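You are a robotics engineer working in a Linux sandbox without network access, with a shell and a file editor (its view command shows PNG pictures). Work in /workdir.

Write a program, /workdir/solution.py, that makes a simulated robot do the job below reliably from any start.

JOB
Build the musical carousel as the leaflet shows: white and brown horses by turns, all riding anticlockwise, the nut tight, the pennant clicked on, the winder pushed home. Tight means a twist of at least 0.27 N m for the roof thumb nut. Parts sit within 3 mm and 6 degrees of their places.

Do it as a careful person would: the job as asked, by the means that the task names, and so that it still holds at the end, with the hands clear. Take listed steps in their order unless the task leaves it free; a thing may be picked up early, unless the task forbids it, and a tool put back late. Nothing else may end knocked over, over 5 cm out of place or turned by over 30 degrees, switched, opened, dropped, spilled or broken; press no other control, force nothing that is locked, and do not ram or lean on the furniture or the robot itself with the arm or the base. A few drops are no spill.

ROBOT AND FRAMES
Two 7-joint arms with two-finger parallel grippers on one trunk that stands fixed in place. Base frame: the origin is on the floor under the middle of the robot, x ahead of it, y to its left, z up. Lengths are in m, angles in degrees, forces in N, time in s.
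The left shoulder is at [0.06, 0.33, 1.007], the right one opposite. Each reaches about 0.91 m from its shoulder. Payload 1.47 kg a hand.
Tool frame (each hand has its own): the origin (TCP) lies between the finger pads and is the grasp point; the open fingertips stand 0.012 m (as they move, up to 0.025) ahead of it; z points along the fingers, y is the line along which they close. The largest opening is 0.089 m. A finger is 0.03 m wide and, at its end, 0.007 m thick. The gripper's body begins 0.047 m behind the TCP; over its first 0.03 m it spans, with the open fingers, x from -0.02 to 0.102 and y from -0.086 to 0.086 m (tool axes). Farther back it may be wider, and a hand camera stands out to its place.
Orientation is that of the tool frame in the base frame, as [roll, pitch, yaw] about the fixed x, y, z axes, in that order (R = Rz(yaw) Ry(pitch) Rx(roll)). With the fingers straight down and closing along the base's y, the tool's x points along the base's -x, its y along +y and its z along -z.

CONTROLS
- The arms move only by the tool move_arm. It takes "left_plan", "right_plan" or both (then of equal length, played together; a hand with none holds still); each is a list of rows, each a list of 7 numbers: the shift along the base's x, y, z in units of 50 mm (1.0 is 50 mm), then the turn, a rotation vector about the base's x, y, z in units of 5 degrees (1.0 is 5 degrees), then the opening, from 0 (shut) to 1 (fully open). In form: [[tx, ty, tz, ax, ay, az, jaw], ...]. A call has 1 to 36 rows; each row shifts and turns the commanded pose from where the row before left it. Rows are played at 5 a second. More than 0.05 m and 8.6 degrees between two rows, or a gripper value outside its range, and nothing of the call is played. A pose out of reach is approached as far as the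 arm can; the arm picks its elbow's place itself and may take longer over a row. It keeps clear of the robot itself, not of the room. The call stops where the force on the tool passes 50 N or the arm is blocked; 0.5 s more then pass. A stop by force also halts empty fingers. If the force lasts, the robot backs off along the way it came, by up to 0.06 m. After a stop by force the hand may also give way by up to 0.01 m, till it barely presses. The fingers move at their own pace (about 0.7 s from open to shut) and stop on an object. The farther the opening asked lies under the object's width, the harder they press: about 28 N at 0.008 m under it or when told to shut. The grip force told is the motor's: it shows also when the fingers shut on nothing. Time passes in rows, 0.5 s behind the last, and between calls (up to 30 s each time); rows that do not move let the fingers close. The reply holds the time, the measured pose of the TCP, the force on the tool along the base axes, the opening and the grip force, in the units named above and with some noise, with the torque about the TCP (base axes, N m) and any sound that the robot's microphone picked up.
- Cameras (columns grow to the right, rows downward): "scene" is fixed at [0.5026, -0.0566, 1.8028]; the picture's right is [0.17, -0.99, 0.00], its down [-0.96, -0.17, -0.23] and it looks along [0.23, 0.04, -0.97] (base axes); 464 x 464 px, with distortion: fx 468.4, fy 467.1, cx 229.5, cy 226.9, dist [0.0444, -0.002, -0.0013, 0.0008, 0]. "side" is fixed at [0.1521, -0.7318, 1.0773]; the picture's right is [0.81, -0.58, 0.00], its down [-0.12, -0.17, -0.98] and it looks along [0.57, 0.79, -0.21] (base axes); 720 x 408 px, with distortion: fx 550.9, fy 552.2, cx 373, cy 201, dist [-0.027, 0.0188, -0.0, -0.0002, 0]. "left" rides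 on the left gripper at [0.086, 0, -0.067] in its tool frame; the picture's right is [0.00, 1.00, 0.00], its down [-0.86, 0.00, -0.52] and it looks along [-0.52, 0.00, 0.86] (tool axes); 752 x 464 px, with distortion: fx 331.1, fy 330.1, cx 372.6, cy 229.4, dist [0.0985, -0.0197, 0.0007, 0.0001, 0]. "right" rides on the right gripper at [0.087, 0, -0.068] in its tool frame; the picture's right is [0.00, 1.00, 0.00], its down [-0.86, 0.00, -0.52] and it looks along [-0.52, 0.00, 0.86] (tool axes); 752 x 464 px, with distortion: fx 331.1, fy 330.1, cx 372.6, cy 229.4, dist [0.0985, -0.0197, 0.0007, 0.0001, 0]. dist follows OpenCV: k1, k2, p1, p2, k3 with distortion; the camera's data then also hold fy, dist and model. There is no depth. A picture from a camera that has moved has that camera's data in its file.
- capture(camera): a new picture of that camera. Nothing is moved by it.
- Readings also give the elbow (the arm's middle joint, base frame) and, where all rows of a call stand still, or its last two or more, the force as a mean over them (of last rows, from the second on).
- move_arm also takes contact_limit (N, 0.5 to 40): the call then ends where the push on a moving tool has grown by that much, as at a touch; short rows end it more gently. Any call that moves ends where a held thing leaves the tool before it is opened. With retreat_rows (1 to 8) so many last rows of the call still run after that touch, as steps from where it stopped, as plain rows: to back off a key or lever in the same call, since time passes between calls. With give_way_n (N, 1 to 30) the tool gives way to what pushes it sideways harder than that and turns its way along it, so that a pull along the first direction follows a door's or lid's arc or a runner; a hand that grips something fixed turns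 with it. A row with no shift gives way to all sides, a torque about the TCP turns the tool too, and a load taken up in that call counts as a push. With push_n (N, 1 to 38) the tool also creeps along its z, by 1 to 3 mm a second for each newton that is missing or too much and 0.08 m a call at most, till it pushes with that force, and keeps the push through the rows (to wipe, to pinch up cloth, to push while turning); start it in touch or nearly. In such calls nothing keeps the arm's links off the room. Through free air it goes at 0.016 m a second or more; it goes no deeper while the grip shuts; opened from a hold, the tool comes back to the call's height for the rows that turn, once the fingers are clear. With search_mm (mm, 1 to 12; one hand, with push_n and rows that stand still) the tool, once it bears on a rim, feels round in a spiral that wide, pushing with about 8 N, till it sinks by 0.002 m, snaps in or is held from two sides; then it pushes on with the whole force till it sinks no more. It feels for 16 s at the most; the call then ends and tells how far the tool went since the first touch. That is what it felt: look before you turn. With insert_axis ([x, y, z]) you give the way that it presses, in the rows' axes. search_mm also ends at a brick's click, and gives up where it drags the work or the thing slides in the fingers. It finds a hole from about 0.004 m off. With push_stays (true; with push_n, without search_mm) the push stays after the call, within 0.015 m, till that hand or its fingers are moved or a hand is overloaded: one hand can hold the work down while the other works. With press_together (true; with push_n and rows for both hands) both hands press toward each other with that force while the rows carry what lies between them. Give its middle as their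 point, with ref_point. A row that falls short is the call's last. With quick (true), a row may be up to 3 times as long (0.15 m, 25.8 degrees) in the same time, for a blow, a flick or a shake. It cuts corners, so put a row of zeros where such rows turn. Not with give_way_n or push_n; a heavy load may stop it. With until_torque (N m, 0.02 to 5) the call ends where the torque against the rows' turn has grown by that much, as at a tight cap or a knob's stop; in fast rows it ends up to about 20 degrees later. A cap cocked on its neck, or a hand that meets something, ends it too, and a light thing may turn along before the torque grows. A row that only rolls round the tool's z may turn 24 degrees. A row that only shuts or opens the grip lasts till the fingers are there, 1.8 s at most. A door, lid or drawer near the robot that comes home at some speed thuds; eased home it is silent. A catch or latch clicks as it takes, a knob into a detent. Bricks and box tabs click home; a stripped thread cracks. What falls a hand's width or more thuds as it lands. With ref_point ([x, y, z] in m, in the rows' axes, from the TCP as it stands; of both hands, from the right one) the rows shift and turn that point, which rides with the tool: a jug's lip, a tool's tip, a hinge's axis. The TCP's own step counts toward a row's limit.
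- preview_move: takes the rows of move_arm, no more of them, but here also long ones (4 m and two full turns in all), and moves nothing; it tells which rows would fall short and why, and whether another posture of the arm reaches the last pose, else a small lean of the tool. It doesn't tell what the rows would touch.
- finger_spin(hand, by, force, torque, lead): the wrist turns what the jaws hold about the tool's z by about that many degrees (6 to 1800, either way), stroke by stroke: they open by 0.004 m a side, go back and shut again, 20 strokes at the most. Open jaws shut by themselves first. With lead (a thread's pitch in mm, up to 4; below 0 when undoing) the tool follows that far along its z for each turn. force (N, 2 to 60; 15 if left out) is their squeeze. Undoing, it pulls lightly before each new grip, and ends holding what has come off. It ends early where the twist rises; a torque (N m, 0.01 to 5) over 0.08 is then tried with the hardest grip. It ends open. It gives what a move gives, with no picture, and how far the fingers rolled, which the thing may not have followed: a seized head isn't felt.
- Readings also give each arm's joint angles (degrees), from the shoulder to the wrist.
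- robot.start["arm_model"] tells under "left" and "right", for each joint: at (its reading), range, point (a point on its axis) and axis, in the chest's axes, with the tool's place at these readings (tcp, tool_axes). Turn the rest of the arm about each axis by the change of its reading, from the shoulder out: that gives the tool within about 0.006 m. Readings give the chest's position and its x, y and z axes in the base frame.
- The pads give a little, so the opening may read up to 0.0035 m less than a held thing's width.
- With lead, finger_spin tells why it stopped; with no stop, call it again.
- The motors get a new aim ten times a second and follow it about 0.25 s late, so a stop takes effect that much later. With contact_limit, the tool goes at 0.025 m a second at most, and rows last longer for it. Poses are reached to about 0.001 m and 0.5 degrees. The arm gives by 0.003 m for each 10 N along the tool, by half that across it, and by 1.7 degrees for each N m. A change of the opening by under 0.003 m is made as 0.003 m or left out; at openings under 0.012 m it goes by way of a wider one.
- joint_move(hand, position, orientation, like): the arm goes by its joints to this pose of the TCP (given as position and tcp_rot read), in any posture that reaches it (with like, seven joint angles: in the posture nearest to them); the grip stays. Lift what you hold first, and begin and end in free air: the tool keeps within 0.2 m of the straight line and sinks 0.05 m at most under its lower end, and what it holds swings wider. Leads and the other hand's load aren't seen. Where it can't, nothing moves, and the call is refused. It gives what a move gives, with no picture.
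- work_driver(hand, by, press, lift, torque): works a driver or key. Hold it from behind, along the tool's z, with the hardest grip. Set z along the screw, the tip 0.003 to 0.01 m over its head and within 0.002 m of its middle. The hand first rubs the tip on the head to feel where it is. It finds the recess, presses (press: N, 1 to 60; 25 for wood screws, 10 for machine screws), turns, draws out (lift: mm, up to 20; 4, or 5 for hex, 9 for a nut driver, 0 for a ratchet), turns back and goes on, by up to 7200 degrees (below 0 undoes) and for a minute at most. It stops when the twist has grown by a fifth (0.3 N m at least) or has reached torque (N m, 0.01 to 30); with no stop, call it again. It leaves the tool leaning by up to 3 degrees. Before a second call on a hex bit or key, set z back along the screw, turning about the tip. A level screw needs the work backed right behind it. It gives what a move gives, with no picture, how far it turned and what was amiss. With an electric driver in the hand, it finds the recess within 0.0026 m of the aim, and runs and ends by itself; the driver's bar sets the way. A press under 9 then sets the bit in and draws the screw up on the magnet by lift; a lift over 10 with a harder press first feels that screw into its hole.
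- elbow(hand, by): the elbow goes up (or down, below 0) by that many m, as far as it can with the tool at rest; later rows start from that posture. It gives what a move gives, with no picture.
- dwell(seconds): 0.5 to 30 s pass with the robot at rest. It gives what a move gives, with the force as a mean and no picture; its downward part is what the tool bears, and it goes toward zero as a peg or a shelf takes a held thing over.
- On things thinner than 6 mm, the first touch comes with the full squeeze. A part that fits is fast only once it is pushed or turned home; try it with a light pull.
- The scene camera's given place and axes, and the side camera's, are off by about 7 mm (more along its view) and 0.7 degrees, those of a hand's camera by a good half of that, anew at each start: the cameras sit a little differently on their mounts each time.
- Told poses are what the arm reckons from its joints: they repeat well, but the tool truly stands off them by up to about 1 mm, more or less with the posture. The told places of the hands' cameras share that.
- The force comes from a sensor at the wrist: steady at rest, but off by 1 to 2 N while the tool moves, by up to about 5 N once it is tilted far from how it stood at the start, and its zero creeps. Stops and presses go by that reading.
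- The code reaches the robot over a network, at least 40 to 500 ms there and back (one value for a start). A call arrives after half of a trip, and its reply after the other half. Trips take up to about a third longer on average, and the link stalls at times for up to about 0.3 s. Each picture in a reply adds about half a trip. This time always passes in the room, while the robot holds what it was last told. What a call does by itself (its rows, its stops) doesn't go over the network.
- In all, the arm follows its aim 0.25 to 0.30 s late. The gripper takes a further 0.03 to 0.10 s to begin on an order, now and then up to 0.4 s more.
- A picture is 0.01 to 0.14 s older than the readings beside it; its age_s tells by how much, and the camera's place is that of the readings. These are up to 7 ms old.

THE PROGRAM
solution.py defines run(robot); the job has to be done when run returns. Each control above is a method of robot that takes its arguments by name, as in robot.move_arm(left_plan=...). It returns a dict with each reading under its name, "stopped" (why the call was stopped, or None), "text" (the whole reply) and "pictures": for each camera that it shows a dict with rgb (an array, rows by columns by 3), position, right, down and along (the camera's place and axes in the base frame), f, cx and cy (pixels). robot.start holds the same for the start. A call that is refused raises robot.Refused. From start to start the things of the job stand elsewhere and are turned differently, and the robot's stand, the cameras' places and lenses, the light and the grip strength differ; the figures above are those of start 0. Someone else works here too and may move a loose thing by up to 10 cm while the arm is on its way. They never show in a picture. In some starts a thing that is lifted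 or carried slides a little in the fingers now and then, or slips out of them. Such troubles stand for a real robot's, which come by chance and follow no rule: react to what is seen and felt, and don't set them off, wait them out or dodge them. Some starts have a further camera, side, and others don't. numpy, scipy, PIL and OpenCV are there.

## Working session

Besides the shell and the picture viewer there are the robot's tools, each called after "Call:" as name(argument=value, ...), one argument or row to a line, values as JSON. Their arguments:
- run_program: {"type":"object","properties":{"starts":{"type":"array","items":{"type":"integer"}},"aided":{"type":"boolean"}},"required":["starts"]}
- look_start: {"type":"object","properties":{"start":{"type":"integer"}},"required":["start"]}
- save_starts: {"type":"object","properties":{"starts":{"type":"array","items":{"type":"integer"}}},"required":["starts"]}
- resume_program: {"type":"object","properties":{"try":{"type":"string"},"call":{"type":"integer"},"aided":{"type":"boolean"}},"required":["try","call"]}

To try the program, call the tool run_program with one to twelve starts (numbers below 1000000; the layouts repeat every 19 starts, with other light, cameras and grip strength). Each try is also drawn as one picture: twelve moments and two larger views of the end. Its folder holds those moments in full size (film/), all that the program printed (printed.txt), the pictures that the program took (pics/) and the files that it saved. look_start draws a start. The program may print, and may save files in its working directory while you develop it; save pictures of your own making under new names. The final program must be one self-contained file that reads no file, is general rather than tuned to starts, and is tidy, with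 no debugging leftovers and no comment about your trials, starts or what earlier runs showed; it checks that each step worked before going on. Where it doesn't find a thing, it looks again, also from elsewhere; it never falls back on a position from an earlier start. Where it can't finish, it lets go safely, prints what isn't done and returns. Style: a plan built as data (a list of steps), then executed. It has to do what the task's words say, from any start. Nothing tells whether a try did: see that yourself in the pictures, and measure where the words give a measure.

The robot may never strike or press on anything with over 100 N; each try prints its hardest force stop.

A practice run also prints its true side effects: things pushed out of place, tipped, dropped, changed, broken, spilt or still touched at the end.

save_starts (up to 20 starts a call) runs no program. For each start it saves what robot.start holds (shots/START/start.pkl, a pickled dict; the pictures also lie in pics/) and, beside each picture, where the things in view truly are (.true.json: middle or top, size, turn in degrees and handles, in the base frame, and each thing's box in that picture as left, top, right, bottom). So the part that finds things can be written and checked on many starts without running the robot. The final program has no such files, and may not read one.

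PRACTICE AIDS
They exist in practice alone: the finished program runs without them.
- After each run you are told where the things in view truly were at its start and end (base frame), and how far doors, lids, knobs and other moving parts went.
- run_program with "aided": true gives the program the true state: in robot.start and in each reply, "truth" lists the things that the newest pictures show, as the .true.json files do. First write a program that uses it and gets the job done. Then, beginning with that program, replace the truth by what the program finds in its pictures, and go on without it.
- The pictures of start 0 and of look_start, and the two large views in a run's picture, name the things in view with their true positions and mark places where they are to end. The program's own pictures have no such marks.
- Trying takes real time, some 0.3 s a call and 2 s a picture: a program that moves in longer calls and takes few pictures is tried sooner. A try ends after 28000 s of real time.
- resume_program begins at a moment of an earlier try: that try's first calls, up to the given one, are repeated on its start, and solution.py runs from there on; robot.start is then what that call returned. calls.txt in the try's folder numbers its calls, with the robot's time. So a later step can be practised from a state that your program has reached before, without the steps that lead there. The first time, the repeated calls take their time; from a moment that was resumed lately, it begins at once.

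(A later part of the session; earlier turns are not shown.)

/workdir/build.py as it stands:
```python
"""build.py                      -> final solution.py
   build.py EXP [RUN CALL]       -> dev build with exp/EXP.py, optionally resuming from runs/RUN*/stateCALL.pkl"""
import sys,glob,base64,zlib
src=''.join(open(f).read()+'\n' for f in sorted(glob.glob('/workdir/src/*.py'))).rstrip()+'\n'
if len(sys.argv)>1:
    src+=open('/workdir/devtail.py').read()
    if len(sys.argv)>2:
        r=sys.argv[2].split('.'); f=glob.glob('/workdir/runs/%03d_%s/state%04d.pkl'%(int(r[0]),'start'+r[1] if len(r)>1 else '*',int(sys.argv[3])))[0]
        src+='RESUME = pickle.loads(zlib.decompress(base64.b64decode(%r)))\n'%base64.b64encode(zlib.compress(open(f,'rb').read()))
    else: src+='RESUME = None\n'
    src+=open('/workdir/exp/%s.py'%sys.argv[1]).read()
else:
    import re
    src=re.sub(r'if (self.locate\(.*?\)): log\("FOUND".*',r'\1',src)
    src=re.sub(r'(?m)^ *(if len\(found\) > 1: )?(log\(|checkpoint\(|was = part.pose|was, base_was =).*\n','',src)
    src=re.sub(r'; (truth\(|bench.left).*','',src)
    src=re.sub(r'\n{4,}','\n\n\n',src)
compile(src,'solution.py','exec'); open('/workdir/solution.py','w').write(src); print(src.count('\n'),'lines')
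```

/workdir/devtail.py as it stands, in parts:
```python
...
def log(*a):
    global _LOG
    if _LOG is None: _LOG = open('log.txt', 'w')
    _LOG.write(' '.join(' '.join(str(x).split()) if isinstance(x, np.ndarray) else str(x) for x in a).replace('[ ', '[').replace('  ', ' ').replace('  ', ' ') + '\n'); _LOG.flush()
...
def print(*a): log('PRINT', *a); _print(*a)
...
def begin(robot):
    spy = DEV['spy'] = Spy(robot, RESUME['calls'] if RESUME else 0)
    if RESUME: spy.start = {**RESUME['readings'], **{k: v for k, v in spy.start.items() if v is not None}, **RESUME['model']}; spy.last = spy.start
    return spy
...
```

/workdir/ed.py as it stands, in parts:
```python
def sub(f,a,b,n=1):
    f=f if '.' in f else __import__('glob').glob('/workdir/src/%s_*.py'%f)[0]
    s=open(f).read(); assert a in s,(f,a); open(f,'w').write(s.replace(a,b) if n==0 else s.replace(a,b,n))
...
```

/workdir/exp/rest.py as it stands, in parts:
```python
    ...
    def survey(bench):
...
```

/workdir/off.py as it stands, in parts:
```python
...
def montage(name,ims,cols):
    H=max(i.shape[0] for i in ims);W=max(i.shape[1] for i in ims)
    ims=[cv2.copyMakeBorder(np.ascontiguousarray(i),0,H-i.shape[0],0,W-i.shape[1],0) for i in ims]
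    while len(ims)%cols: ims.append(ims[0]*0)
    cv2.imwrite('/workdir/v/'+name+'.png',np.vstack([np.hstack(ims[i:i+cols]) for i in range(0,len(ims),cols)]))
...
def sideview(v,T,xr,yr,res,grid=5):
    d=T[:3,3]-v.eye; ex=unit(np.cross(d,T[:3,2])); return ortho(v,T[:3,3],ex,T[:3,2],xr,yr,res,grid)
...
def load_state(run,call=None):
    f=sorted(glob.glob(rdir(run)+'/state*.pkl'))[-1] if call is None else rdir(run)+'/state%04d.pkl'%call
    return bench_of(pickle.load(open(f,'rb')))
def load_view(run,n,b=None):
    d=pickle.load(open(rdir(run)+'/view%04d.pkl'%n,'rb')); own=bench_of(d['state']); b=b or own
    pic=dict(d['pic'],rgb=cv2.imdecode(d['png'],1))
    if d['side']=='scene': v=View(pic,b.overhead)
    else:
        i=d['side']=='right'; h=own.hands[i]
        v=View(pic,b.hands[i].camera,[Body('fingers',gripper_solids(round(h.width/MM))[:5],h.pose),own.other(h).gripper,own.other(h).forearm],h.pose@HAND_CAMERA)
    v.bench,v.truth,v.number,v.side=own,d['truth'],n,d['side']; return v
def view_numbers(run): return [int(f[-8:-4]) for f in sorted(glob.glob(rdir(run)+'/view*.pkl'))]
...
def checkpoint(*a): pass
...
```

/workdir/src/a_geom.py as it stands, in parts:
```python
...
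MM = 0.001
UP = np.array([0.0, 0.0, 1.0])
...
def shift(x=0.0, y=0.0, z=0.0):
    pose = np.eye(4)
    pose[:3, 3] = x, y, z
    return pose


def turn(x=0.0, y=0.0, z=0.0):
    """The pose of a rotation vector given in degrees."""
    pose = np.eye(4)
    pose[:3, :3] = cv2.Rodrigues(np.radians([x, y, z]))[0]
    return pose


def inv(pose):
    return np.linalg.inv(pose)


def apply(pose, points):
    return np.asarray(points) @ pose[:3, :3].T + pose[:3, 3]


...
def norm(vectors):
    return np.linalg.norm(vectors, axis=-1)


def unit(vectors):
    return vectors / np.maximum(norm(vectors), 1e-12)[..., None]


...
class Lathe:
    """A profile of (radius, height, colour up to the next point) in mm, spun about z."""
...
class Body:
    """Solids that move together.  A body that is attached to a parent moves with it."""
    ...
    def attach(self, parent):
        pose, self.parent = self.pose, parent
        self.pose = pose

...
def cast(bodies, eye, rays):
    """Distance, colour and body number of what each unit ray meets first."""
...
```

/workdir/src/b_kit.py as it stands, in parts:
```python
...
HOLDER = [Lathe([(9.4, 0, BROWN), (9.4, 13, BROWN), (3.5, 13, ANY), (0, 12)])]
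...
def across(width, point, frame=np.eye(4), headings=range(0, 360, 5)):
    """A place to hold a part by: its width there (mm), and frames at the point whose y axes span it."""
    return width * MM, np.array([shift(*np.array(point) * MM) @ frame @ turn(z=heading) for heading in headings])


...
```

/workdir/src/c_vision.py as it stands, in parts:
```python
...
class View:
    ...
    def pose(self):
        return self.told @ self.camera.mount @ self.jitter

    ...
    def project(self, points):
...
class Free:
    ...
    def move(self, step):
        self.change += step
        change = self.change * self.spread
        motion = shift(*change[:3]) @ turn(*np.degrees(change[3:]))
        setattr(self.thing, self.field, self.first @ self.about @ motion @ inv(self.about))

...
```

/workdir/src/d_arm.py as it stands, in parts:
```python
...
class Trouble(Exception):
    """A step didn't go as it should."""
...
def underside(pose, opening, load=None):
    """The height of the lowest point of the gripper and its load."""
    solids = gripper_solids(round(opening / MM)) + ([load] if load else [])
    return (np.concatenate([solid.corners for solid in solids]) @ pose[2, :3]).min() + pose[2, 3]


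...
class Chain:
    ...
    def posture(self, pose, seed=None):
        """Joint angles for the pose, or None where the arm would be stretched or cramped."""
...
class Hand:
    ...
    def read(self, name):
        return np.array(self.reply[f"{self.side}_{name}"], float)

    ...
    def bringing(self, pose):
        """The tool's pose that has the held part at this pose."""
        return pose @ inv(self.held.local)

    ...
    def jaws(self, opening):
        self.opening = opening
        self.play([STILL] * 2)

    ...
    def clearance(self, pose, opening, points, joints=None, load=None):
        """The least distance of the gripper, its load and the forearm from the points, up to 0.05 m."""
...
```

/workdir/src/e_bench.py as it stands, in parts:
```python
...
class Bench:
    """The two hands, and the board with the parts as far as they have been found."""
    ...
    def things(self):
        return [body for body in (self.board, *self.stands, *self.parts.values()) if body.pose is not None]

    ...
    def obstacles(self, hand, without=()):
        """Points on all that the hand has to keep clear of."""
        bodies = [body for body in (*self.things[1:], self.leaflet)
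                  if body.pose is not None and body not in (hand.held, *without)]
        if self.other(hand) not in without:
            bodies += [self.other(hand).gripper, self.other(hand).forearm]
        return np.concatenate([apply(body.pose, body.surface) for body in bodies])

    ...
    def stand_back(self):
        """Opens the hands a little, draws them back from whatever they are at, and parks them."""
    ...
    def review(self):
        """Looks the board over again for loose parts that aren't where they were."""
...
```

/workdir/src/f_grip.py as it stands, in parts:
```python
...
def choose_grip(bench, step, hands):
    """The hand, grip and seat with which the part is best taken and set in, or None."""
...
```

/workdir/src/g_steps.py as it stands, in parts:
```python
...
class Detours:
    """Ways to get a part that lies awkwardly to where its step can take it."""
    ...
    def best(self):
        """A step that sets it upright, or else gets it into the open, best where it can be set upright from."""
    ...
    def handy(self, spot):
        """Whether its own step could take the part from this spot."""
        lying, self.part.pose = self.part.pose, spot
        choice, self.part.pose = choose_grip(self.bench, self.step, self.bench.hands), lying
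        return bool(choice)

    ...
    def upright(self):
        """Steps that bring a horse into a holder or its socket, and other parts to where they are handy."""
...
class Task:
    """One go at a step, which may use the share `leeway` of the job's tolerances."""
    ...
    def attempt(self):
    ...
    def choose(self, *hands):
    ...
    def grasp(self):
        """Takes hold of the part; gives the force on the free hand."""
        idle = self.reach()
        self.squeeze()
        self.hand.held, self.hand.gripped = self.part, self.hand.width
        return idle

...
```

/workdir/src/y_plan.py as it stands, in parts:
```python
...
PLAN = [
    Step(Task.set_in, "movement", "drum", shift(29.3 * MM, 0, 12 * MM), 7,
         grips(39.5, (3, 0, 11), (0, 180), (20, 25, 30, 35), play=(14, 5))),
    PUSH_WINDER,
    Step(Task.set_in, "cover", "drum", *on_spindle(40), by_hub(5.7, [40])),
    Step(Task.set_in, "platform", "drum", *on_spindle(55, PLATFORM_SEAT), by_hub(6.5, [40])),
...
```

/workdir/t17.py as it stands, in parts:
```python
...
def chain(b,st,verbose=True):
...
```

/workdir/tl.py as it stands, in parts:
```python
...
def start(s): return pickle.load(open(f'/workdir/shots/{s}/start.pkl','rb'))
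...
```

View /workdir/v/c58.png

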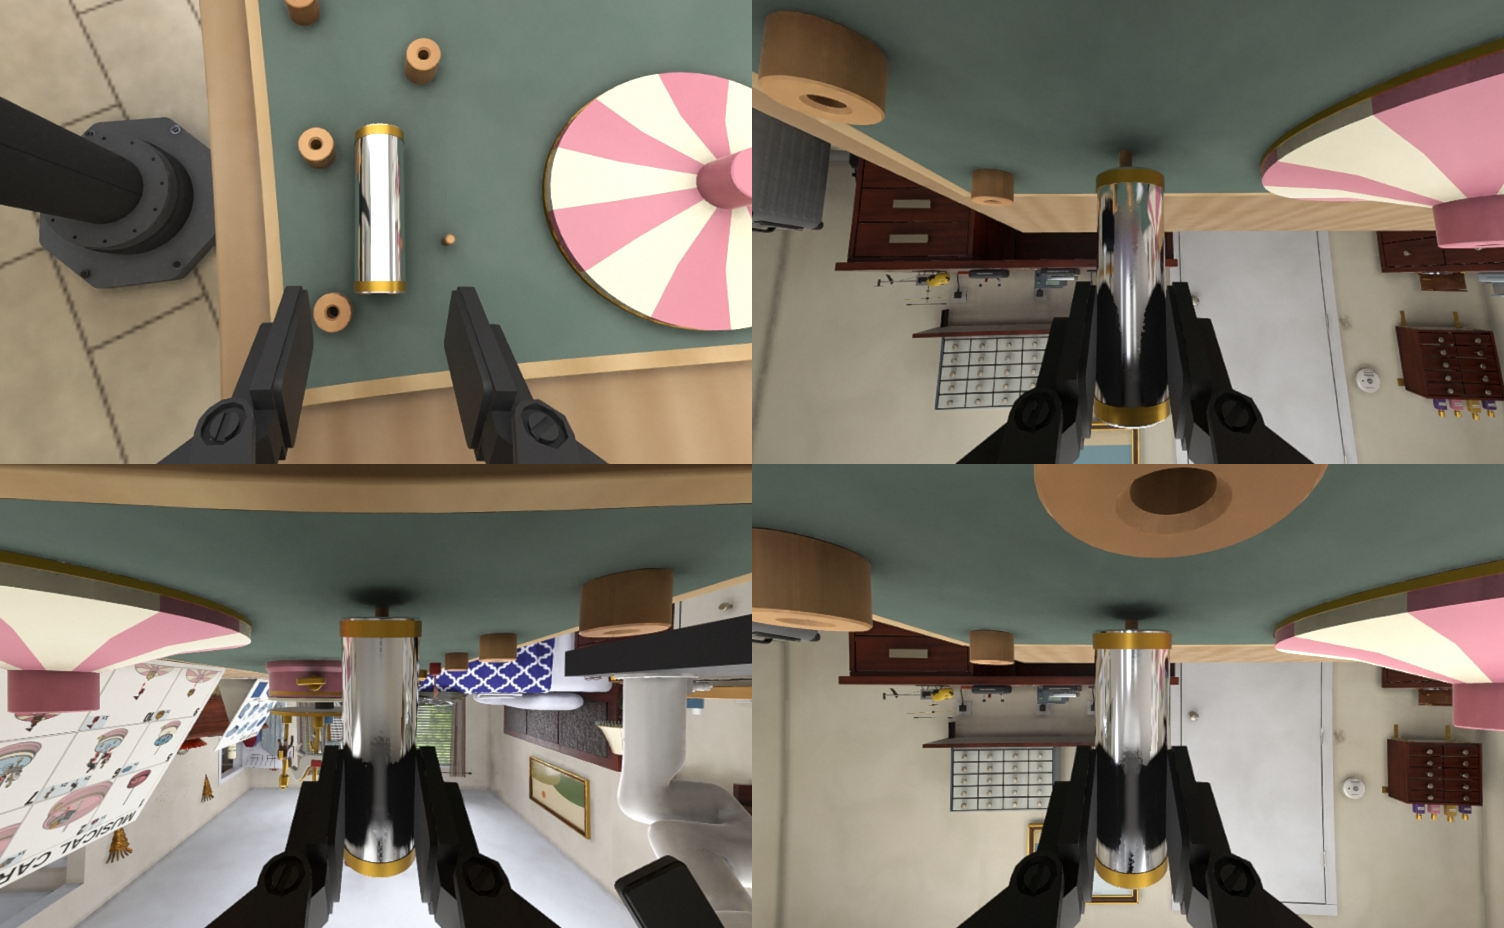

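```bash
cd /workdir; ls runs/055_start159/film runs/055_start159/pics | tail -8; cat off.py; cat src/a_geom.py | sed -n 60,270p
```

```text
694_right.json
694_right.png
699_right.json
699_right.png
710_left.json
710_left.png
711_right.json
711_right.png
import os
os.environ['OMP_NUM_THREADS']='1';os.environ['OPENBLAS_NUM_THREADS']='1'
import glob,pickle,json,time,sys
for _f in sorted(glob.glob('/workdir/src/[a-y]_*.py')): exec(compile(open(_f).read(),_f,'exec'))
np.set_printoptions(precision=2,suppress=True,linewidth=200)
def toolpose(d,h):
    T=shift(*d[h+'_position']); T[:3,:3]=Rotation.from_euler('xyz',d[h+'_tcp_rot'],degrees=True).as_matrix(); return T
def fmt(T): return '[%.2f %.2f %.2f | %.2f %.2f yaw %.2f]'%(*(T[:3,3]*1000),*rotvec(T@turn(z=-yaw_of(T)))[:2],yaw_of(T))
def draw(view,outlines,sc=2,crop=None,rot=True):
    im=cv2.resize(view.image.astype(np.uint8)[:,:,::-1],None,fx=sc,fy=sc,interpolation=cv2.INTER_CUBIC)
    for o in outlines:
        if o.view is not view: continue
        px=view.project(apply(o.body.pose,o.points))
        ok=(np.abs(o.misses())<1)&(o.weights>0.2) if o.found is not None else np.ones(len(px),bool)
        for p,k in zip((px+.5)*sc-.5,ok): cv2.circle(im,(int(round(p[0])),int(round(p[1]))),1 if sc>1 else 0,(0,255,0) if k else (0,0,255),-1)
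    if crop is not None:
        x0,y0,x1,y1=[int(c*sc) for c in crop]; im=cv2.copyMakeBorder(im,1000,1000,1000,1000,0)[y0+1000:y1+1000,x0+1000:x1+1000]
    return im[::-1,::-1] if rot else im
def montage(name,ims,cols):
    H=max(i.shape[0] for i in ims);W=max(i.shape[1] for i in ims)
    ims=[cv2.copyMakeBorder(np.ascontiguousarray(i),0,H-i.shape[0],0,W-i.shape[1],0) for i in ims]
    while len(ims)%cols: ims.append(ims[0]*0)
    cv2.imwrite('/workdir/v/'+name+'.png',np.vstack([np.hstack(ims[i:i+cols]) for i in range(0,len(ims),cols)]))
def ortho(v,o,ex,ey,xr,yr,res,grid=5,gam=0.8):
    xs=np.arange(xr[0],xr[1],res);ys=np.arange(yr[1],yr[0],-res)
    X=np.array(o)+xs[None,:,None]*np.array(ex)*MM+ys[:,None,None]*np.array(ey)*MM
    im=cv2.remap(v.image[:,:,::-1],v.project(X).astype(np.float32),None,cv2.INTER_CUBIC)
    im=(255*(np.clip(im,0,255)/255)**gam).astype(np.uint8); ov=im.copy()
    for g in np.arange(np.ceil(xr[0]/grid),xr[1]/grid)*grid:
        u=int(round((g-xr[0])/res)); cv2.line(ov,(u,0),(u,len(ys)),(255,255,0),1); cv2.putText(im,'%d'%g,(u-8,10),0,0.35,(0,255,0),1)
    for g in np.arange(np.ceil(yr[0]/grid),yr[1]/grid)*grid:
        w=int(round((yr[1]-g)/res)); cv2.line(ov,(0,w),(len(xs),w),(255,255,0),1); cv2.putText(im,'%d'%g,(0,w+3),0,0.35,(0,255,0),1)
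    return cv2.addWeighted(im,0.8,ov,0.2,0)
def sideview(v,T,xr,yr,res,grid=5):
    d=T[:3,3]-v.eye; ex=unit(np.cross(d,T[:3,2])); return ortho(v,T[:3,3],ex,T[:3,2],xr,yr,res,grid)
def topview(v,T,z,xr,yr,res,grid=5): return ortho(v,apply(T,[0,0,z*MM]),T[:3,0],T[:3,1],xr,yr,res,grid)
class FakeRobot:
    def __init__(s,start): s.start=start
def _restore(b, st):
    b.board.pose = b.leaflet.pose = st['board']; vars(b.overhead).update(st['overhead']); vars(b).update(st['bench'])
    for n, p in st['parts'].items():
        p = dict(p)
        if 'pose' in p: p['local'] = p.pop('pose')
        vars(b.parts[n]).update(p); b.parts[n].parent = {**b.parts, 'left': b.hands[0], 'right': b.hands[1], None: None}[p.get('parent')]
    b.stands = [Body(n, HOLDER if k else REST, p) for n, k, p in st['stands']]
    for h, d in zip(b.hands, st['hands']):
        vars(h.camera).update(d['camera']); vars(h).update(d['plain']); h.held = d['held'] and b.parts[d['held']]
def bench_of(st):
    b=Bench(FakeRobot({**st['readings'],**st['model']})); _restore(b,st); return b
def rdir(run):
    r=str(run).split('.'); return glob.glob('/workdir/runs/%03d_'%int(r[0])+('start'+r[1] if len(r)>1 else '*'))[0]
def load_state(run,call=None):
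    f=sorted(glob.glob(rdir(run)+'/state*.pkl'))[-1] if call is None else rdir(run)+'/state%04d.pkl'%call
    return bench_of(pickle.load(open(f,'rb')))
def load_view(run,n,b=None):
    d=pickle.load(open(rdir(run)+'/view%04d.pkl'%n,'rb')); own=bench_of(d['state']); b=b or own
    pic=dict(d['pic'],rgb=cv2.imdecode(d['png'],1))
    if d['side']=='scene': v=View(pic,b.overhead)
    else:
        i=d['side']=='right'; h=own.hands[i]
        v=View(pic,b.hands[i].camera,[Body('fingers',gripper_solids(round(h.width/MM))[:5],h.pose),own.other(h).gripper,own.other(h).forearm],h.pose@HAND_CAMERA)
    v.bench,v.truth,v.number,v.side=own,d['truth'],n,d['side']; return v
def view_numbers(run): return [int(f[-8:-4]) for f in sorted(glob.glob(rdir(run)+'/view*.pkl'))]
log=print
def near(*a): pass
def checkpoint(*a): pass
_d=open('/workdir/devtail.py').read(); exec(_d[_d.index('def scores('):])
def tilt_of(pose):
    return np.degrees(np.arccos(np.clip(pose[2, 2], -1, 1)))


def wrap(angle, period=360.0):
    return (angle + period / 2) % period - period / 2


def norm(vectors):
    return np.linalg.norm(vectors, axis=-1)


def unit(vectors):
    return vectors / np.maximum(norm(vectors), 1e-12)[..., None]


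# ---------------------------------------------------------------- solids

(ANY, FELT, WOOD, PINK, CREAM, BLUE, BRASS, RED, WHITE, BROWN, NAVY, STEEL, SILVER, MIRROR,
 HOLE, HIDDEN, STRIPED) = range(17)
STRIPE = np.pi / 6


def along_line(start, end, spacing):
    """Evenly spaced points on a straight edge, and the edge's direction at each."""
    count = int(np.clip(norm(end - start) / spacing, 1, 80))
    share = (np.arange(count)[:, None] + 0.5) / count
    return start + share * (end - start), np.tile(unit(end - start), (count, 1))


def along_circle(radius, height, spacing):
    count = int(np.clip(2 * np.pi * radius / spacing, 12, 120))
    a = (np.arange(count) + 0.5) * 2 * np.pi / count
    return (np.c_[radius * np.cos(a), radius * np.sin(a), np.full(count, height)],
            np.c_[-np.sin(a), np.cos(a), np.zeros(count)])


class Lathe:
    """A profile of (radius, height, colour up to the next point) in mm, spun about z."""

    def __init__(self, profile, frame=np.eye(4)):
        self.r, self.z = np.array([p[:2] for p in profile], float).T * MM
        self.colours = [p[2] for p in profile[:-1]]
        self.frame, self.back = frame, inv(frame)
        self.centre = apply(frame, [0, 0, (self.z.min() + self.z.max()) / 2])
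        self.radius = np.hypot(self.r.max(), np.ptp(self.z) / 2)

    def bands(self):
        return zip(self.r, self.z, self.r[1:], self.z[1:], self.colours)

    def hit(self, eye, rays):
        """Distance and colour of the first surface along each unit ray."""
        (ex, ey, ez), (dx, dy, dz) = apply(self.back, eye), self.back[:3, :3] @ rays.T
        best, colours = np.full(len(rays), np.inf), np.zeros(len(rays), int)
        with np.errstate(all="ignore"):
            for r0, z0, r1, z1, colour in self.bands():
                if z0 == z1:
                    t = (z0 - ez) / dz
                    r = np.hypot(ex + t * dx, ey + t * dy)
                    found = [(t, (r - r0) * (r - r1) <= 0)]
                else:
                    slope = (r1 - r0) / (z1 - z0)
                    at_eye = r0 + slope * (ez - z0)
                    a = dx * dx + dy * dy - (slope * dz) ** 2
                    b = ex * dx + ey * dy - at_eye * slope * dz
                    root = np.sqrt(b * b - a * (ex * ex + ey * ey - at_eye ** 2))
                    found = [(t, (ez + t * dz - z0) * (ez + t * dz - z1) <= 0)
                             for t in ((-b - root) / a, (-b + root) / a)]
                for t, inside in found:
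                    nearer = inside & (t > 0) & (t < best)
                    best[nearer], colours[nearer] = t[nearer], colour
        on = colours == STRIPED
        stripe = np.arctan2(ey + best[on] * dy[on], ex + best[on] * dx[on]) // STRIPE
        colours[on] = np.where(stripe % 2, PINK, CREAM)
        return best, colours

    def edges(self, eye, spacing):
        """Points and directions on the circles and on the outline seen from the eye."""
        ex, ey, ez = apply(self.back, eye)
        found = [along_circle(r, z, spacing) for r, z in zip(self.r, self.z) if r > 0]
        for r0, z0, r1, z1, colour in self.bands():
            if abs(z1 - z0) < 2.5 * MM:
                continue
            cosine = (r0 + (r1 - r0) / (z1 - z0) * (ez - z0)) / max(np.hypot(ex, ey), 1e-9)
            angles = list(np.arange(12) * STRIPE) if colour == STRIPED else []
            if abs(cosine) < 1:
                angles += [np.arctan2(ey, ex) + side * np.arccos(cosine) for side in (-1, 1)]
            for a in angles:
                out = np.array([np.cos(a), np.sin(a), 0])
                found.append(along_line(r0 * out + z0 * UP, r1 * out + z1 * UP, spacing))
        return [(apply(self.frame, p), d @ self.frame[:3, :3].T) for p, d in found]

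    def surface(self, spacing):
        levels = [level for r0, z0, r1, z1, _ in self.bands() for level in
                  np.linspace((r0, z0), (r1, z1), 2 + int(np.hypot(r1 - r0, z1 - z0) / spacing))]
        return apply(self.frame, np.concatenate([along_circle(r, z, spacing)[0] for r, z in levels]))


class Block:
    """The convex hull of some corners, given in mm."""

    def __init__(self, corners, colour, frame=np.eye(4)):
        self.corners = apply(frame, np.array(corners, float) * MM)
        hull = ConvexHull(self.corners)
        self.planes = np.unique(hull.equations.round(7), axis=0)
        self.lines = [np.delete(hull.simplices[i], k)
                      for i, others in enumerate(hull.neighbors) for k, j in enumerate(others)
                      if i < j and hull.equations[i, :3] @ hull.equations[j, :3] < 0.999]
        self.colour = colour
        self.centre = self.corners.mean(axis=0)
        self.radius = norm(self.corners - self.centre).max()

    def hit(self, eye, rays):
        rate = self.planes[:, :3] @ rays.T + 1e-15
        t = -(self.planes[:, :3] @ eye + self.planes[:, 3])[:, None] / rate
        enter = np.where(rate < 0, t, -np.inf).max(axis=0)
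        leave = np.where(rate > 0, t, np.inf).min(axis=0)
        return (np.where((enter < leave) & (enter > 0), enter, np.inf),
                np.full(len(rays), self.colour))

    def edges(self, eye, spacing):
        return [along_line(*self.corners[line], spacing) for line in self.lines]

    def surface(self, spacing):
        return np.concatenate([self.corners] + [points for points, _ in self.edges(None, spacing)])

    def distance(self, points):
        """How far the nearest of the points lies outside, at least."""
        return (points @ self.planes[:, :3].T + self.planes[:, 3]).max(axis=1).min(initial=1.0)


def box(x, y, z, colour, frame=np.eye(4)):
    return Block([(a, b, c) for a in x for b in y for c in z], colour, frame)


def bevelled(x, y, z, bevel, colour):
    corners = np.array(list(product(x, y, z)), float)
    inward = bevel * np.sign(corners.mean(axis=0) - corners)
    return Block(np.concatenate([corners + inward * face for face in 1 - np.eye(3)]), colour)


def plate(outline, z, colour, frame=np.eye(4)):
    """An outline in x and y, between two heights."""
    return Block([(a, b, c) for a, b in outline for c in z], colour, frame)


def upright(outline, y, colour):
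    """An outline in x and z, between two values of y."""
    return Block([(a, b, c) for a, c in outline for b in y], colour)


class Body:
    """Solids that move together.  A body that is attached to a parent moves with it."""

    def __init__(self, name, solids, pose=None, spacing=6 * MM):
        self.name, self.solids, self.spacing = name, solids, spacing
        self.parent, self.local = None, pose

    @property
    def pose(self):
        """Its pose in the base frame, or None while it is not found."""
        if not self.parent:
            return self.local
        carrier = self.parent.pose
        return None if carrier is None else carrier @ self.local

    @pose.setter
    def pose(self, pose):
        self.local = inv(self.parent.pose) @ pose if self.parent else pose

    def attach(self, parent):
        pose, self.parent = self.pose, parent
        self.pose = pose

    def rides_on(self, thing):
        return self is thing or isinstance(self.parent, Body) and self.parent.rides_on(thing)

    def free(self, off):
        """Its freedom in a fit: none, unless it is a part."""
        return Free(self, 0, 0)

    @property
    def middle(self):
        return apply(self.pose, self.surface.mean(axis=0))

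    @property
    def lowest(self):
        return apply(self.pose, self.surface)[:, 2].min()

    @cached_property
    def surface(self):
        return np.unique(np.concatenate([s.surface(self.spacing) for s in self.solids]).round(4), axis=0)


def cast(bodies, eye, rays):
    """Distance, colour and body number of what each unit ray meets first."""
    best = np.full(len(rays), np.inf)
    colours, owners = np.full(len(rays), ANY), np.full(len(rays), -1)
    for number, body in enumerate(bodies):
        start, local = apply(inv(body.pose), eye), rays @ body.pose[:3, :3]
        toward = np.array([solid.centre for solid in body.solids]) - start
        miss = (toward ** 2).sum(axis=1) - [solid.radius ** 2 for solid in body.solids]
        within = (toward @ local.T) ** 2 > miss[:, None]
        for index in np.flatnonzero(within.any(axis=1)):
            near = np.flatnonzero(within[index])
            t, colour = body.solids[index].hit(start, local[near])
            nearer = t < best[near]
            near = near[nearer]
            best[near], colours[near], owners[near] = t[nearer], colour[nearer], number
    return best, colours, owners
```

View /workdir/runs/055_start159/film.png

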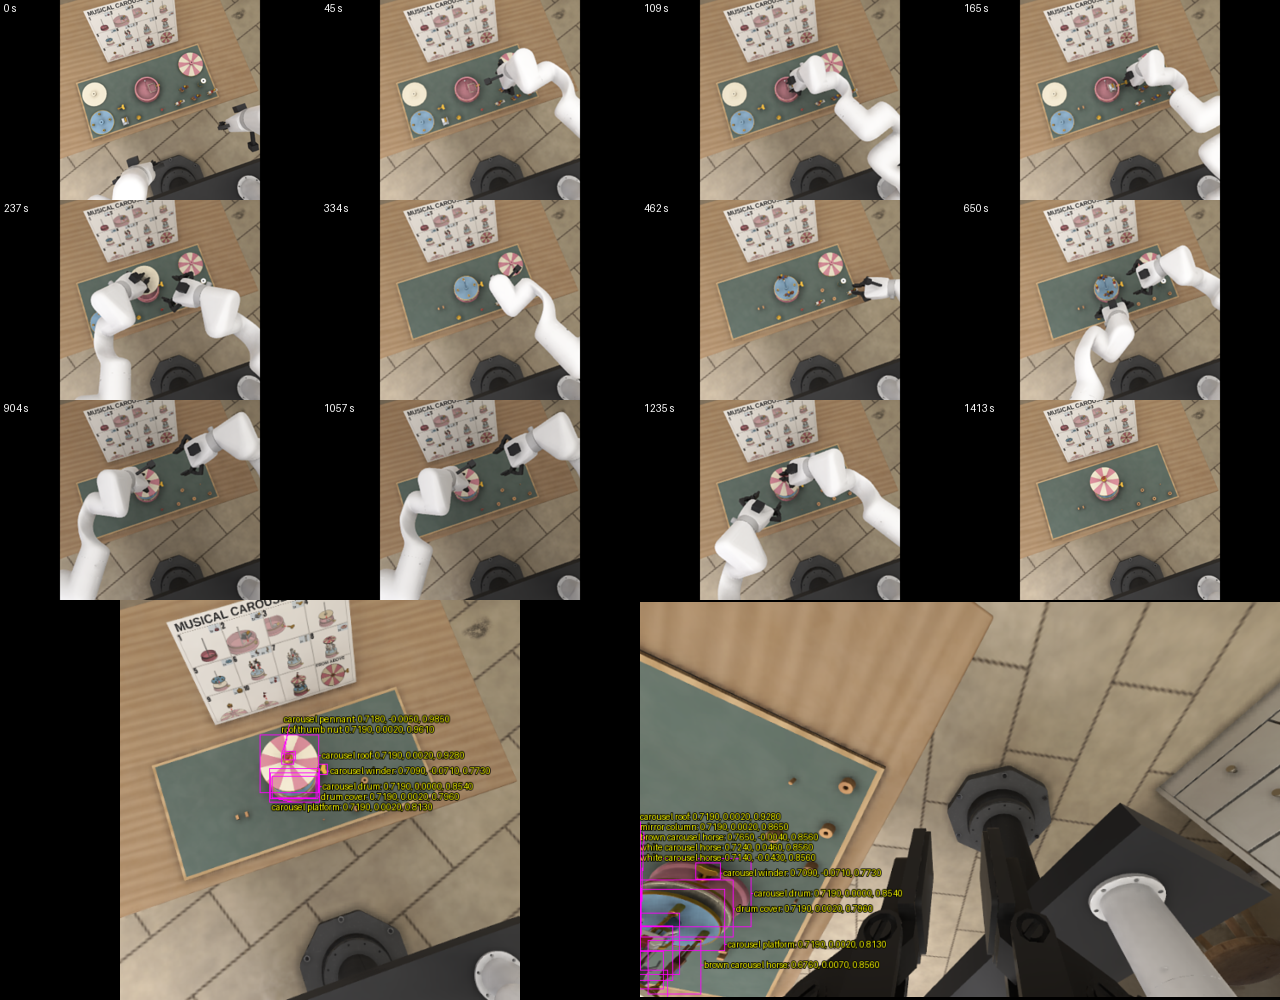

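```bash
cd /workdir && cat > t45.py <<'E'
"""vacated homes: rectified views of each home from late pictures"""
from off import *
run=sys.argv[1]; b=load_state(run); ns=view_numbers(run); ims=[]
for name in ('column','pennant','nut','roof','cover','platform','movement'):
    H=b.parts[name].home; cand=[]
    for n in ns[::-1][:int(sys.argv[2])]:
        v=load_view(run,n)
        if v.side=='scene' or v.bench.parts[name].parent is None: continue
        p=apply(H,(0,0,0.006)); px=v.project(p[None])[0]; d=norm(p-v.eye)
        if (p-v.eye)@v.pose[:3,2]>0 and 30<px[0]<720 and 30<px[1]<430 and cast(v.bench.things[1:]+v.fingers,v.eye,unit(p-v.eye)[None])[0][0]>d-0.01: cand.append((d,n,v))
    cand.sort(key=lambda c:c[0]); print(name,[(c[1],round(c[0],2)) for c in cand[:4]])
    for d,n,v in cand[:2]: ims.append(sideview(v,H,(-15,15),(-6,22),0.1))
montage('pegs',ims,4)
E
python t45.py 42.112 70
```

```text
column [(325, np.float64(0.21)), (579, np.float64(0.28)), (577, np.float64(0.29)), (673, np.float64(0.31))]
pennant [(652, np.float64(0.16)), (655, np.float64(0.16)), (673, np.float64(0.19)), (636, np.float64(0.19))]
nut [(572, np.float64(0.23)), (566, np.float64(0.25)), (673, np.float64(0.25)), (636, np.float64(0.25))]
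roof [(589, np.float64(0.15)), (577, np.float64(0.3)), (586, np.float64(0.31)), (579, np.float64(0.34))]
cover [(566, np.float64(0.31)), (574, np.float64(0.32)), (568, np.float64(0.35)), (257, np.float64(0.39))]
platform [(568, np.float64(0.27)), (566, np.float64(0.3)), (574, np.float64(0.32)), (624, np.float64(0.43))]
movement [(343, np.float64(0.19)), (572, np.float64(0.19)), (568, np.float64(0.22)), (566, np.float64(0.26))]
```

View /workdir/v/pegs.png

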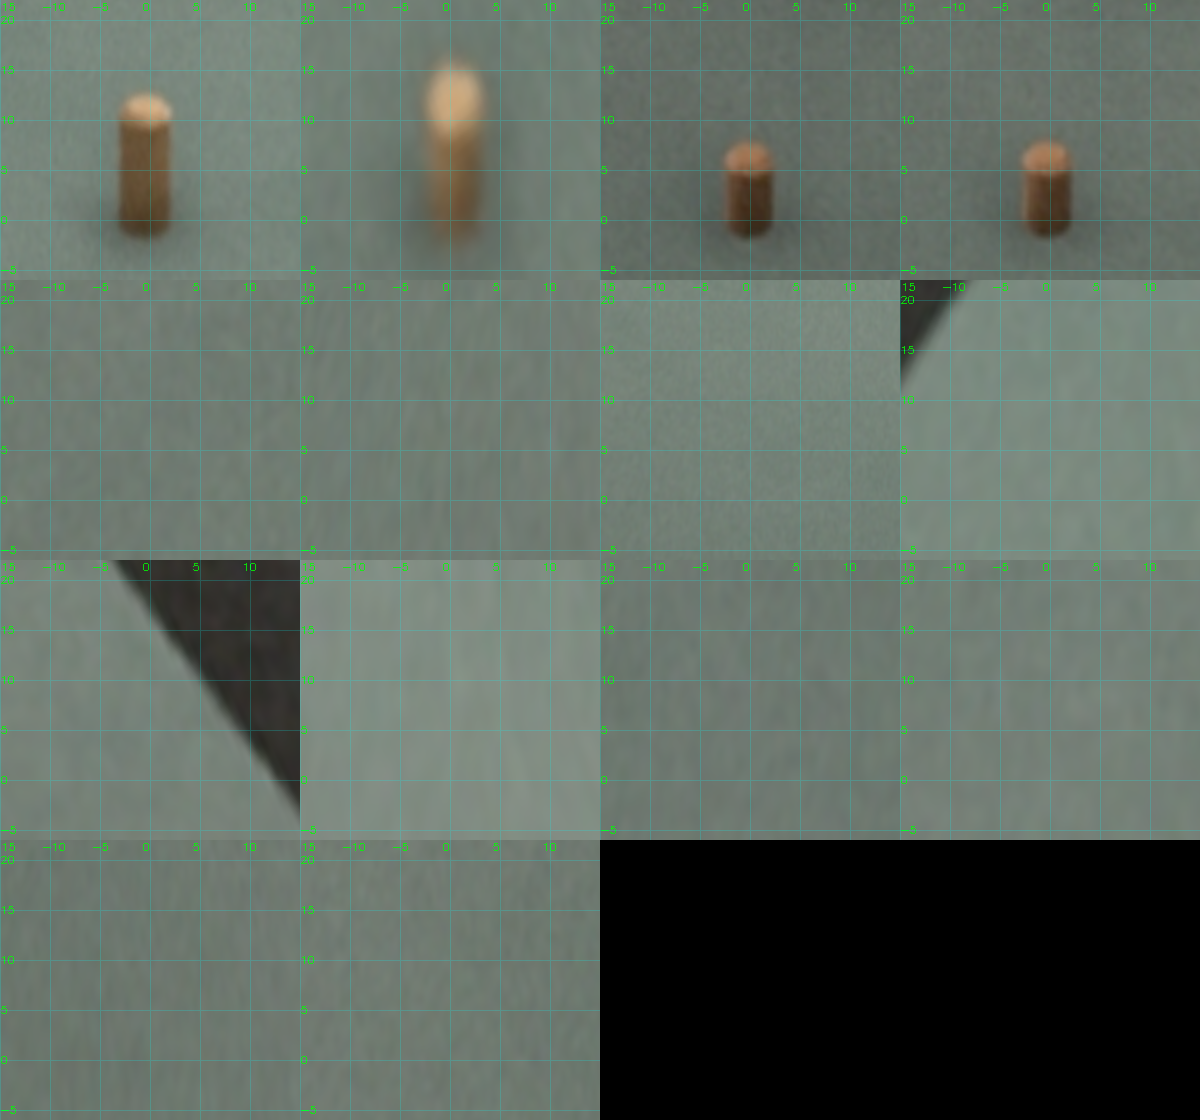

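```bash
cd /workdir && cat ed.py && python - <<'E'
from ed import sub
sub('b','''REST = [box''','''LONG_PEG, SHORT_PEG = ([Lathe([(radius, 0, BROWN), (radius, top - 1, BROWN), (radius - 1, top, BROWN), (0, top)])]
                       for radius, top in ((2.6, 12), (2.3, 7)))
REST = [box''')
sub('b','lean = 2 * bool(self.stand)','lean = 2 * (self.stand in (HOLDER, REST))')
sub('b','''for z in (65, 43, 20)], period=0, tips=113),''','''for z in (65, 43, 20)], period=0, tips=113,
                  stand=LONG_PEG),''')
sub('b','''[across(12.8, (0, 0, 6))], tips=135)]''','''[across(12.8, (0, 0, 6))], tips=135, stand=SHORT_PEG)]''')
sub('g','''for pose in free if self.handy(pose)])''','''for pose in free if part.stand is REST and self.handy(pose)])''')
sub('g','''        if hand.clearance(hand.bringing(self.goal), hand.width, self.bench.obstacles(hand, [self.watcher])) < -MM:''',
'''        seated, points = hand.bringing(self.goal), self.bench.obstacles(hand, [self.watcher])
        if hand.clearance(seated, hand.width, points, hand.chain.posture(seated)) < -MM:''')
E
python - <<'E'
import re
s=open('/workdir/off.py').read()
s=s.replace("glob.glob('/workdir/src/[a-y]_*.py')","glob.glob(os.environ.get('SRC','/workdir/src')+'/[a-y]_*.py')")
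old="    b.stands = [Body(n, HOLDER if k else REST, p) for n, k, p in st['stands']]\n"
new="    b.stands = [Body('stand', p.stand, p.home) for p in b.parts.values() if p.stand and p.home is not None]\n"
assert old in s; s=s.replace(old,new); open('/workdir/off.py','w').write(s)
s=open('/workdir/devtail.py').read(); assert old in s; open('/workdir/devtail.py','w').write(s.replace(old,new))
E
grep -n "stand" src/*.py | grep -v "stand_back\|standing" | cut -c1-170; cat t17.py | head -40
(python t25.py column 0 10 > v/col25.txt 2>&1 &) ; timeout 500 python t25.py pennant 0 10; cat v/col25.txt
```

```text
def sub(f,a,b,n=1):
    f=f if '.' in f else __import__('glob').glob('/workdir/src/%s_*.py'%f)[0]
    s=open(f).read(); assert a in s,(f,a); open(f,'w').write(s.replace(a,b) if n==0 else s.replace(a,b,n))
def cut(f,a,b,new):
    f=f if '.' in f else __import__('glob').glob('/workdir/src/%s_*.py'%f)[0]
    s=open(f).read(); i=s.index(a); j=s.index(b,i) if b else len(s); open(f,'w').write(s[:i]+new+s[j:])
src/b_kit.py:83:    It comes on a `stand`, which has it `raised` so high above its `home` on the felt.  Once it has
src/b_kit.py:87:    def __init__(self, name, solids, holds=(), period=360, play=0.5, tips=45, stand=None, raised=0.0):
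src/b_kit.py:90:        self.stand, self.raised = stand, raised
src/b_kit.py:118:        lean = 2 * (self.stand in (HOLDER, REST))
src/b_kit.py:133:                  stand=LONG_PEG),
src/b_kit.py:135:             *[Part(f"{which} {coat} horse", horse(*colours), by_pole, play=3, tips=135, stand=HOLDER)
src/b_kit.py:138:             Part("winder", WINDER, by_wings, play=2, tips=90, stand=REST, raised=15 * MM),
src/b_kit.py:140:             Part("pennant", PENNANT, [across(12.8, (0, 0, 6))], tips=135, stand=SHORT_PEG)]
src/d_arm.py:44:    """How far the fingertips stand ahead of the TCP: the fingers swing on 55 mm links."""
src/e_bench.py:15:        self.board, self.leaflet, self.stands = Body("board", BOARD), Body("leaflet", LEAFLET, spacing=0.03), []
src/e_bench.py:19:        return [body for body in (self.board, *self.stands, *self.parts.values()) if body.pose is not None]
src/e_bench.py:183:        """Poses in which the part may stand upright: their agreement, the doubt about them, and the pose."""
src/e_bench.py:239:            self.stands += [Body("stand", part.stand, part.home)] * bool(part.stand)
src/e_bench.py:243:        """Pictures of the board from both hands, which stay well above whatever may stand on it."""
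src/e_bench.py:265:        fit(views, [self.board, *found], frees, self.stands, reaches, density=7)
src/f_grip.py:114:    slides = abs(part.lowest - felt) < 4 * MM and (part.fallen or not part.stand)
src/g_steps.py:115:        free = [stand.pose @ shift(z=part.raised) for stand in self.bench.stands
src/g_steps.py:116:                if stand.solids is part.stand and norm(feet - stand.pose[:3, 3]).min() > 0.01]
src/g_steps.py:117:        if part.stand is HOLDER:
src/g_steps.py:121:            yield self.to([(0, pose) for pose in free if part.stand is REST and self.handy(pose)])
src/g_steps.py:242:        points = self.bench.obstacles(hand, self.bench.stands)
src/g_steps.py:244:        leans = (16, 10, 0) if part.stand is HOLDER and not part.fallen else (0,)
from t14 import *
def chain(b,st,verbose=True):
    p=b.parts[st.part]; out=[]
    for _ in range(4):
        c=choose_grip(b,st,b.hands)
        if c: out.append('OK %s'%c[0].side[0]); return out
        try: ds=[Detours(b,st).best()]
        except NoGrip: ds=[]
        for d in ds:
            i=0 if d.depth==13 else 1 if d.depth else 2
            c=choose_grip(b,d,b.hands)
            if not c: out.append('no%d'%i); continue
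            h,g,seat=c; B=b.named(d.base).pose
            take=p.pose@g.tool; goal=B@seat
            put(h,h.rest,0.05); r1=h.route(take@BACK_OFF,b.obstacles(h),b.edge)
            put(h,shift(z=0.025)@take,g.width); h.held=p; p.parent=h; p.local=inv(g.tool)
            r2=h.route(h.bringing(B@d.before(seat)),b.obstacles(h),b.edge); h.held=None; p.parent=None; put(h,h.rest,WIDEST)
            out.append('d%d %s w%.0f c%.1f t%.0f>%.0f lean%.0f at(%.0f %.0f) r%s/%s'%(i,h.side[0],g.width/MM,g.cost,180-tilt_of(take),180-tilt_of(goal@g.tool),tilt_of(goal),*goal[:2,3]/MM,r1 and len(r1),r2 and len(r2)))
            p.pose=goal; p.fallen=tilt_of(goal)>45
            if 5<tilt_of(goal)<45: p.pose=shift(*goal[:2,3],b.board.pose[2,3])@turn(z=yaw_of(goal))
            break
        else: break
    return out+['FAIL']
if __name__=='__main__':
  for s in sys.argv[1:]:
    run='34.'+s; L=pickle.load(open('v/dr%s.pkl'%run,'rb')); call=int(sorted(glob.glob(rdir(run)+'/state*.pkl'))[0][-8:-4])
    gone=[n for n,p in load_state(run).parts.items() if p.pose is None]
    for n in gone:
        i=[k for k,st in enumerate(PLAN) if st.part==n][0]; D=load_state(run,call).parts['drum'].pose
        b=built(*D[:2,3],yaw_of(D),0,run,call)
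        for p in b.parts.values(): p.home=shift(*p.pose[:2,3],b.board.pose[2,3])@turn(z=yaw_of(p.pose))
        for st in PLAN[:i]:
            p=b.parts[st.part]; p.parent,p.local=b.parts[st.base],st.seat
            if st.wheel>0: p.parent.local=p.parent.local@turn(z=st.wheel); p.parent.wheeled=90
        p=b.parts[n]; p.pose,p.fallen=L[n]
        if p.pose is None: print(s,n,'not found'); continue
        t=time.time(); print(s,n,'(%.0f %.0f %.0f t%.0f)'%(*p.pose[:3,3]/MM,tilt_of(p.pose)),*chain(b,PLAN[i]),'%.0fs'%(time.time()-t),sep=' | ',flush=True)
0|pennant|(575 -56 dir128 t90)|d2 r w13 c1.9 t60>6 lean24 at(734 -236) r19/20|OK r|19s
1|pennant|(571 -7 dir14 t90)|d2 l w13 c1.7 t10>10 lean90 at(668 296) r31/41|d2 l w13 c1.9 t60>6 lean24 at(607 223) r13/14|OK l|57s
2|pennant|(603 25 dir160 t90)|d2 r w13 c1.9 t60>6 lean24 at(734 -236) r21/22|OK r|20s
3|pennant|(570 14 dir-89 t90)|d2 r w13 c1.9 t60>6 lean24 at(734 -236) r36/40|OK r|22s
4|pennant|(619 50 dir14 t90)|d2 l w13 c1.8 t20>20 lean90 at(668 296) r36/33|d2 l w13 c1.9 t60>6 lean24 at(607 223) r13/14|OK l|55s
5|pennant|(624 29 dir57 t90)|no2|FAIL|17s
6|pennant|(582 19 dir155 t90)|d2 r w13 c1.9 t60>6 lean24 at(734 -236) r20/23|OK r|18s
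7|pennant|(609 -30 dir-88 t90)|d2 r w13 c1.9 t60>6 lean24 at(734 -236) r34/36|OK r|19s
8|pennant|(643 -67 dir-122 t90)|no2|FAIL|16s
9|pennant|(562 -74 dir-11 t90)|d2 l w13 c0.7 t0>0 lean90 at(653 271) r24/26|d2 l w13 c1.9 t60>6 lean24 at(601 213) r31/10|OK l|94s
0|column|(700 -155 dir-97 t90)|d2 r w26 c0.8 t50>40 lean0 at(647 -231) r29/20|OK r|42s
1|column|(571 -231 dir-152 t90)|d2 r w26 c1.3 t0>74 lean16 at(647 -244) r13/32|OK r|33s
2|column|(567 -10 dir-22 t90)|d2 r w26 c2.6 t10>64 lean16 at(636 115) r19/15|OK l|43s
3|column|(650 -117 dir82 t90)|d2 r w26 c1.0 t0>66 lean24 at(647 -250) r16/14|OK r|40s
4|column|(661 -123 dir-166 t90)|d2 l w26 c0.8 t30>60 lean0 at(647 -231) r37/43|OK r|73s
5|column|(666 -138 dir-17 t90)|d2 r w26 c0.5 t10>80 lean0 at(631 -101) r16/19|OK r|54s
6|column|(632 -194 dir155 t90)|d2 r w26 c2.8 t60>22 lean8 at(653 -235) r14/16|OK r|47s
```

```bash
cd /workdir && cat exp/drop.py exp/full.py; sed -n 80,120p devtail.py; cat v/col25.txt | tail -4
```

```text
@guarded
def run(robot):
    spy = begin(robot); bench = Bench(spy); bench.survey(); bench.left = len(PLAN); checkpoint("surveyed")
    rng = np.random.default_rng(int(robot.start["pictures"]["scene"]["f"] * 1000) + int(1e4 * abs(robot.start["left_position"][0])))
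    small = list(rng.permutation(["movement", "winder", "nut", "pennant", "column"])[:4])
    names = small + [rng.choice([n for n in bench.parts if "horse" in n])] + [rng.choice(["cover", "platform", "roof"])] * int(rng.random() < 0.5)
    bench.expect_all_in_place = lambda views: None
    for name in names:
        step = next(s for s in PLAN if s.part == name)
        if "horse" in name: step = replace(step, base="drum", seat=shift(z=0.055) @ in_socket(0)[0], wheel=0)
        task = Task(bench, step)
        try:
            task.choose(*bench.hands); task.grasp(); hand, part = task.hand, task.part
            part.attach(hand); hand.move(shift(z=0.025) @ hand.pose, pace=0.008)
            poses = hand.route(hand.bringing(step.before(task.goal)), bench.obstacles(hand))
            k = int(rng.integers(0, 4)); log("DROP", name, k, len(poses))
            if k: hand.move(*poses[:k])
            hand.held = None; part.parent = None; part.local = None
            hand.opening = task.grip.wide; hand.move(*poses[k:k + 2], pause=2); hand.move(shift(z=0.05) @ hand.pose)
        except Trouble as t:
            log("SKIP", t); bench.stand_back()
    bench.stand_back(); checkpoint("dropped")
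    bench.tour(bench.look); bench.look_down(); checkpoint("toured")
_run = run
@guarded
def run(robot):
    spy = begin(robot)
    if RESUME:
        Bench.survey = lambda self: None
        PLAN[:] = PLAN[len(PLAN) - RESUME['bench']['left']:]
    _run(spy); log('END cpu %.0f' % time.process_time())
def guarded(f):
    def run(robot):
        try: f(robot)
        except Exception: log(traceback.format_exc()[-700:]); _print('EXCEPTION')
    return run
def near(*parts):
    T = DEV['spy'].truth
    for p in parts:
        c = apply(p.pose, (p.surface.min(0) + p.surface.max(0)) / 2); key = p.name.split()[-1]
        xs = [x for x in T if x['name'].endswith(key)]
        if xs:
            x = min(xs, key=lambda x: norm(c - x['centre']))
            log('TRUE', p.name, x['centre'], 'off', (np.array(x['centre']) - c) * 1000, 'yaw', x['yaw'], 'believed %.1f' % yaw_of(p.pose), 'tilt', x['tilt'], x['foot_top_z'])
def scores(b, views):
    out = []
    for p in b.parts.values():
        m = edge_marks(views, p, b.things) if p.pose is not None else []
        if len(m) > 5: out.append('%s %d/%d' % (''.join(w[0] for w in p.name.split()[:-1]) + p.name.split()[-1][:3], 100 * m.mean(), len(m)))
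    return ' '.join(out)
4|column|(661 -123 dir-166 t90)|d2 l w26 c0.8 t30>60 lean0 at(647 -231) r37/43|OK r|73s
5|column|(666 -138 dir-17 t90)|d2 r w26 c0.5 t10>80 lean0 at(631 -101) r16/19|OK r|54s
6|column|(632 -194 dir155 t90)|d2 r w26 c2.8 t60>22 lean8 at(653 -235) r14/16|OK r|47s
7|column|(666 -200 dir70 t90)|d2 r w26 c0.8 t20>62 lean8 at(634 -236) r16/16|OK r|45s
```

```bash
cd /workdir && python - <<'E'
from ed import sub
sub('b','''    `fallen`, it may lie tipped by up to `tips` degrees, and is taken by one of its `holds`.
''','''    `fallen`, it may lie tipped by up to `tips` degrees, and is taken by one of its `holds`; let go at
    a lean of up to `rocks` degrees, it comes back upright.
''')
sub('b','tips=45, stand=None, raised=0.0):','tips=45, rocks=24, stand=None, raised=0.0):')
sub('b','self.holds, self.period, self.play, self.tips = holds, period, play, tips','self.holds, self.period, self.play, self.tips, self.rocks = holds, period, play, tips, rocks')
sub('b','''                  stand=LONG_PEG),''','''                  rocks=8, stand=LONG_PEG),''')
sub('g','if lean <= tilt / 2]','if lean <= min(tilt / 2, part.rocks)]')
E
cat > exp/right.py <<'E'
@guarded
def run(robot):
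    spy = begin(robot); bench = Bench(spy); bench.survey(); bench.left = len(PLAN); checkpoint("surveyed")
    rng = np.random.default_rng(int(robot.start["pictures"]["scene"]["f"] * 1000) + int(1e4 * abs(robot.start["left_position"][0])))
    for name in NAMES:
        step = next(s for s in PLAN if s.part == name); task = Task(bench, step); part = task.part
        try:
            task.choose(*bench.hands); task.grasp(); hand = task.hand
            part.attach(hand); hand.move(shift(z=0.025) @ hand.pose, pace=0.008)
            hand.move(shift(0.03 * (name != "column"), (0.05 if name == "column" else 0) + rng.uniform(-0.02, 0.02), 0.01) @ hand.pose)
            foot = part.pose[:3, 3]; lean = turn(z=rng.uniform(-80, 80)); lean = lean @ turn(y=25 if name == "column" else 38) @ inv(lean)
            goal = shift(*foot) @ lean @ shift(*-foot) @ hand.pose
            if underside(goal, 0.04) > 0.755 and hand.chain.posture(goal) is not None and hand.clearance(goal, 0.04, bench.obstacles(hand)) > 0.005: hand.move(goal)
            hand.held = None; part.parent = None; part.local = None; log("DROP", name)
            hand.jaws(task.grip.wide); hand.move(shift(z=0.05) @ hand.pose)
        except Trouble as t:
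            log("SKIP", t)
        bench.stand_back(); bench.review()
        for tries in range(6):
            if part.pose is not None and choose_grip(bench, step, bench.hands):
                log("RIGHTED", name, "after", tries); break
            try:
                if part.pose is None: raise Trouble("not found")
                Task(bench, Detours(bench, step).best()).attempt()
            except Trouble as t:
                log("TROUBLE", t); bench.stand_back(); bench.review()
        else: log("GAVE UP", name)
        bench.stand_back(); checkpoint("after " + name)
NAMES = ("pennant", "column", "nut")
E
python build.py right
```

```text
2412 lines
```

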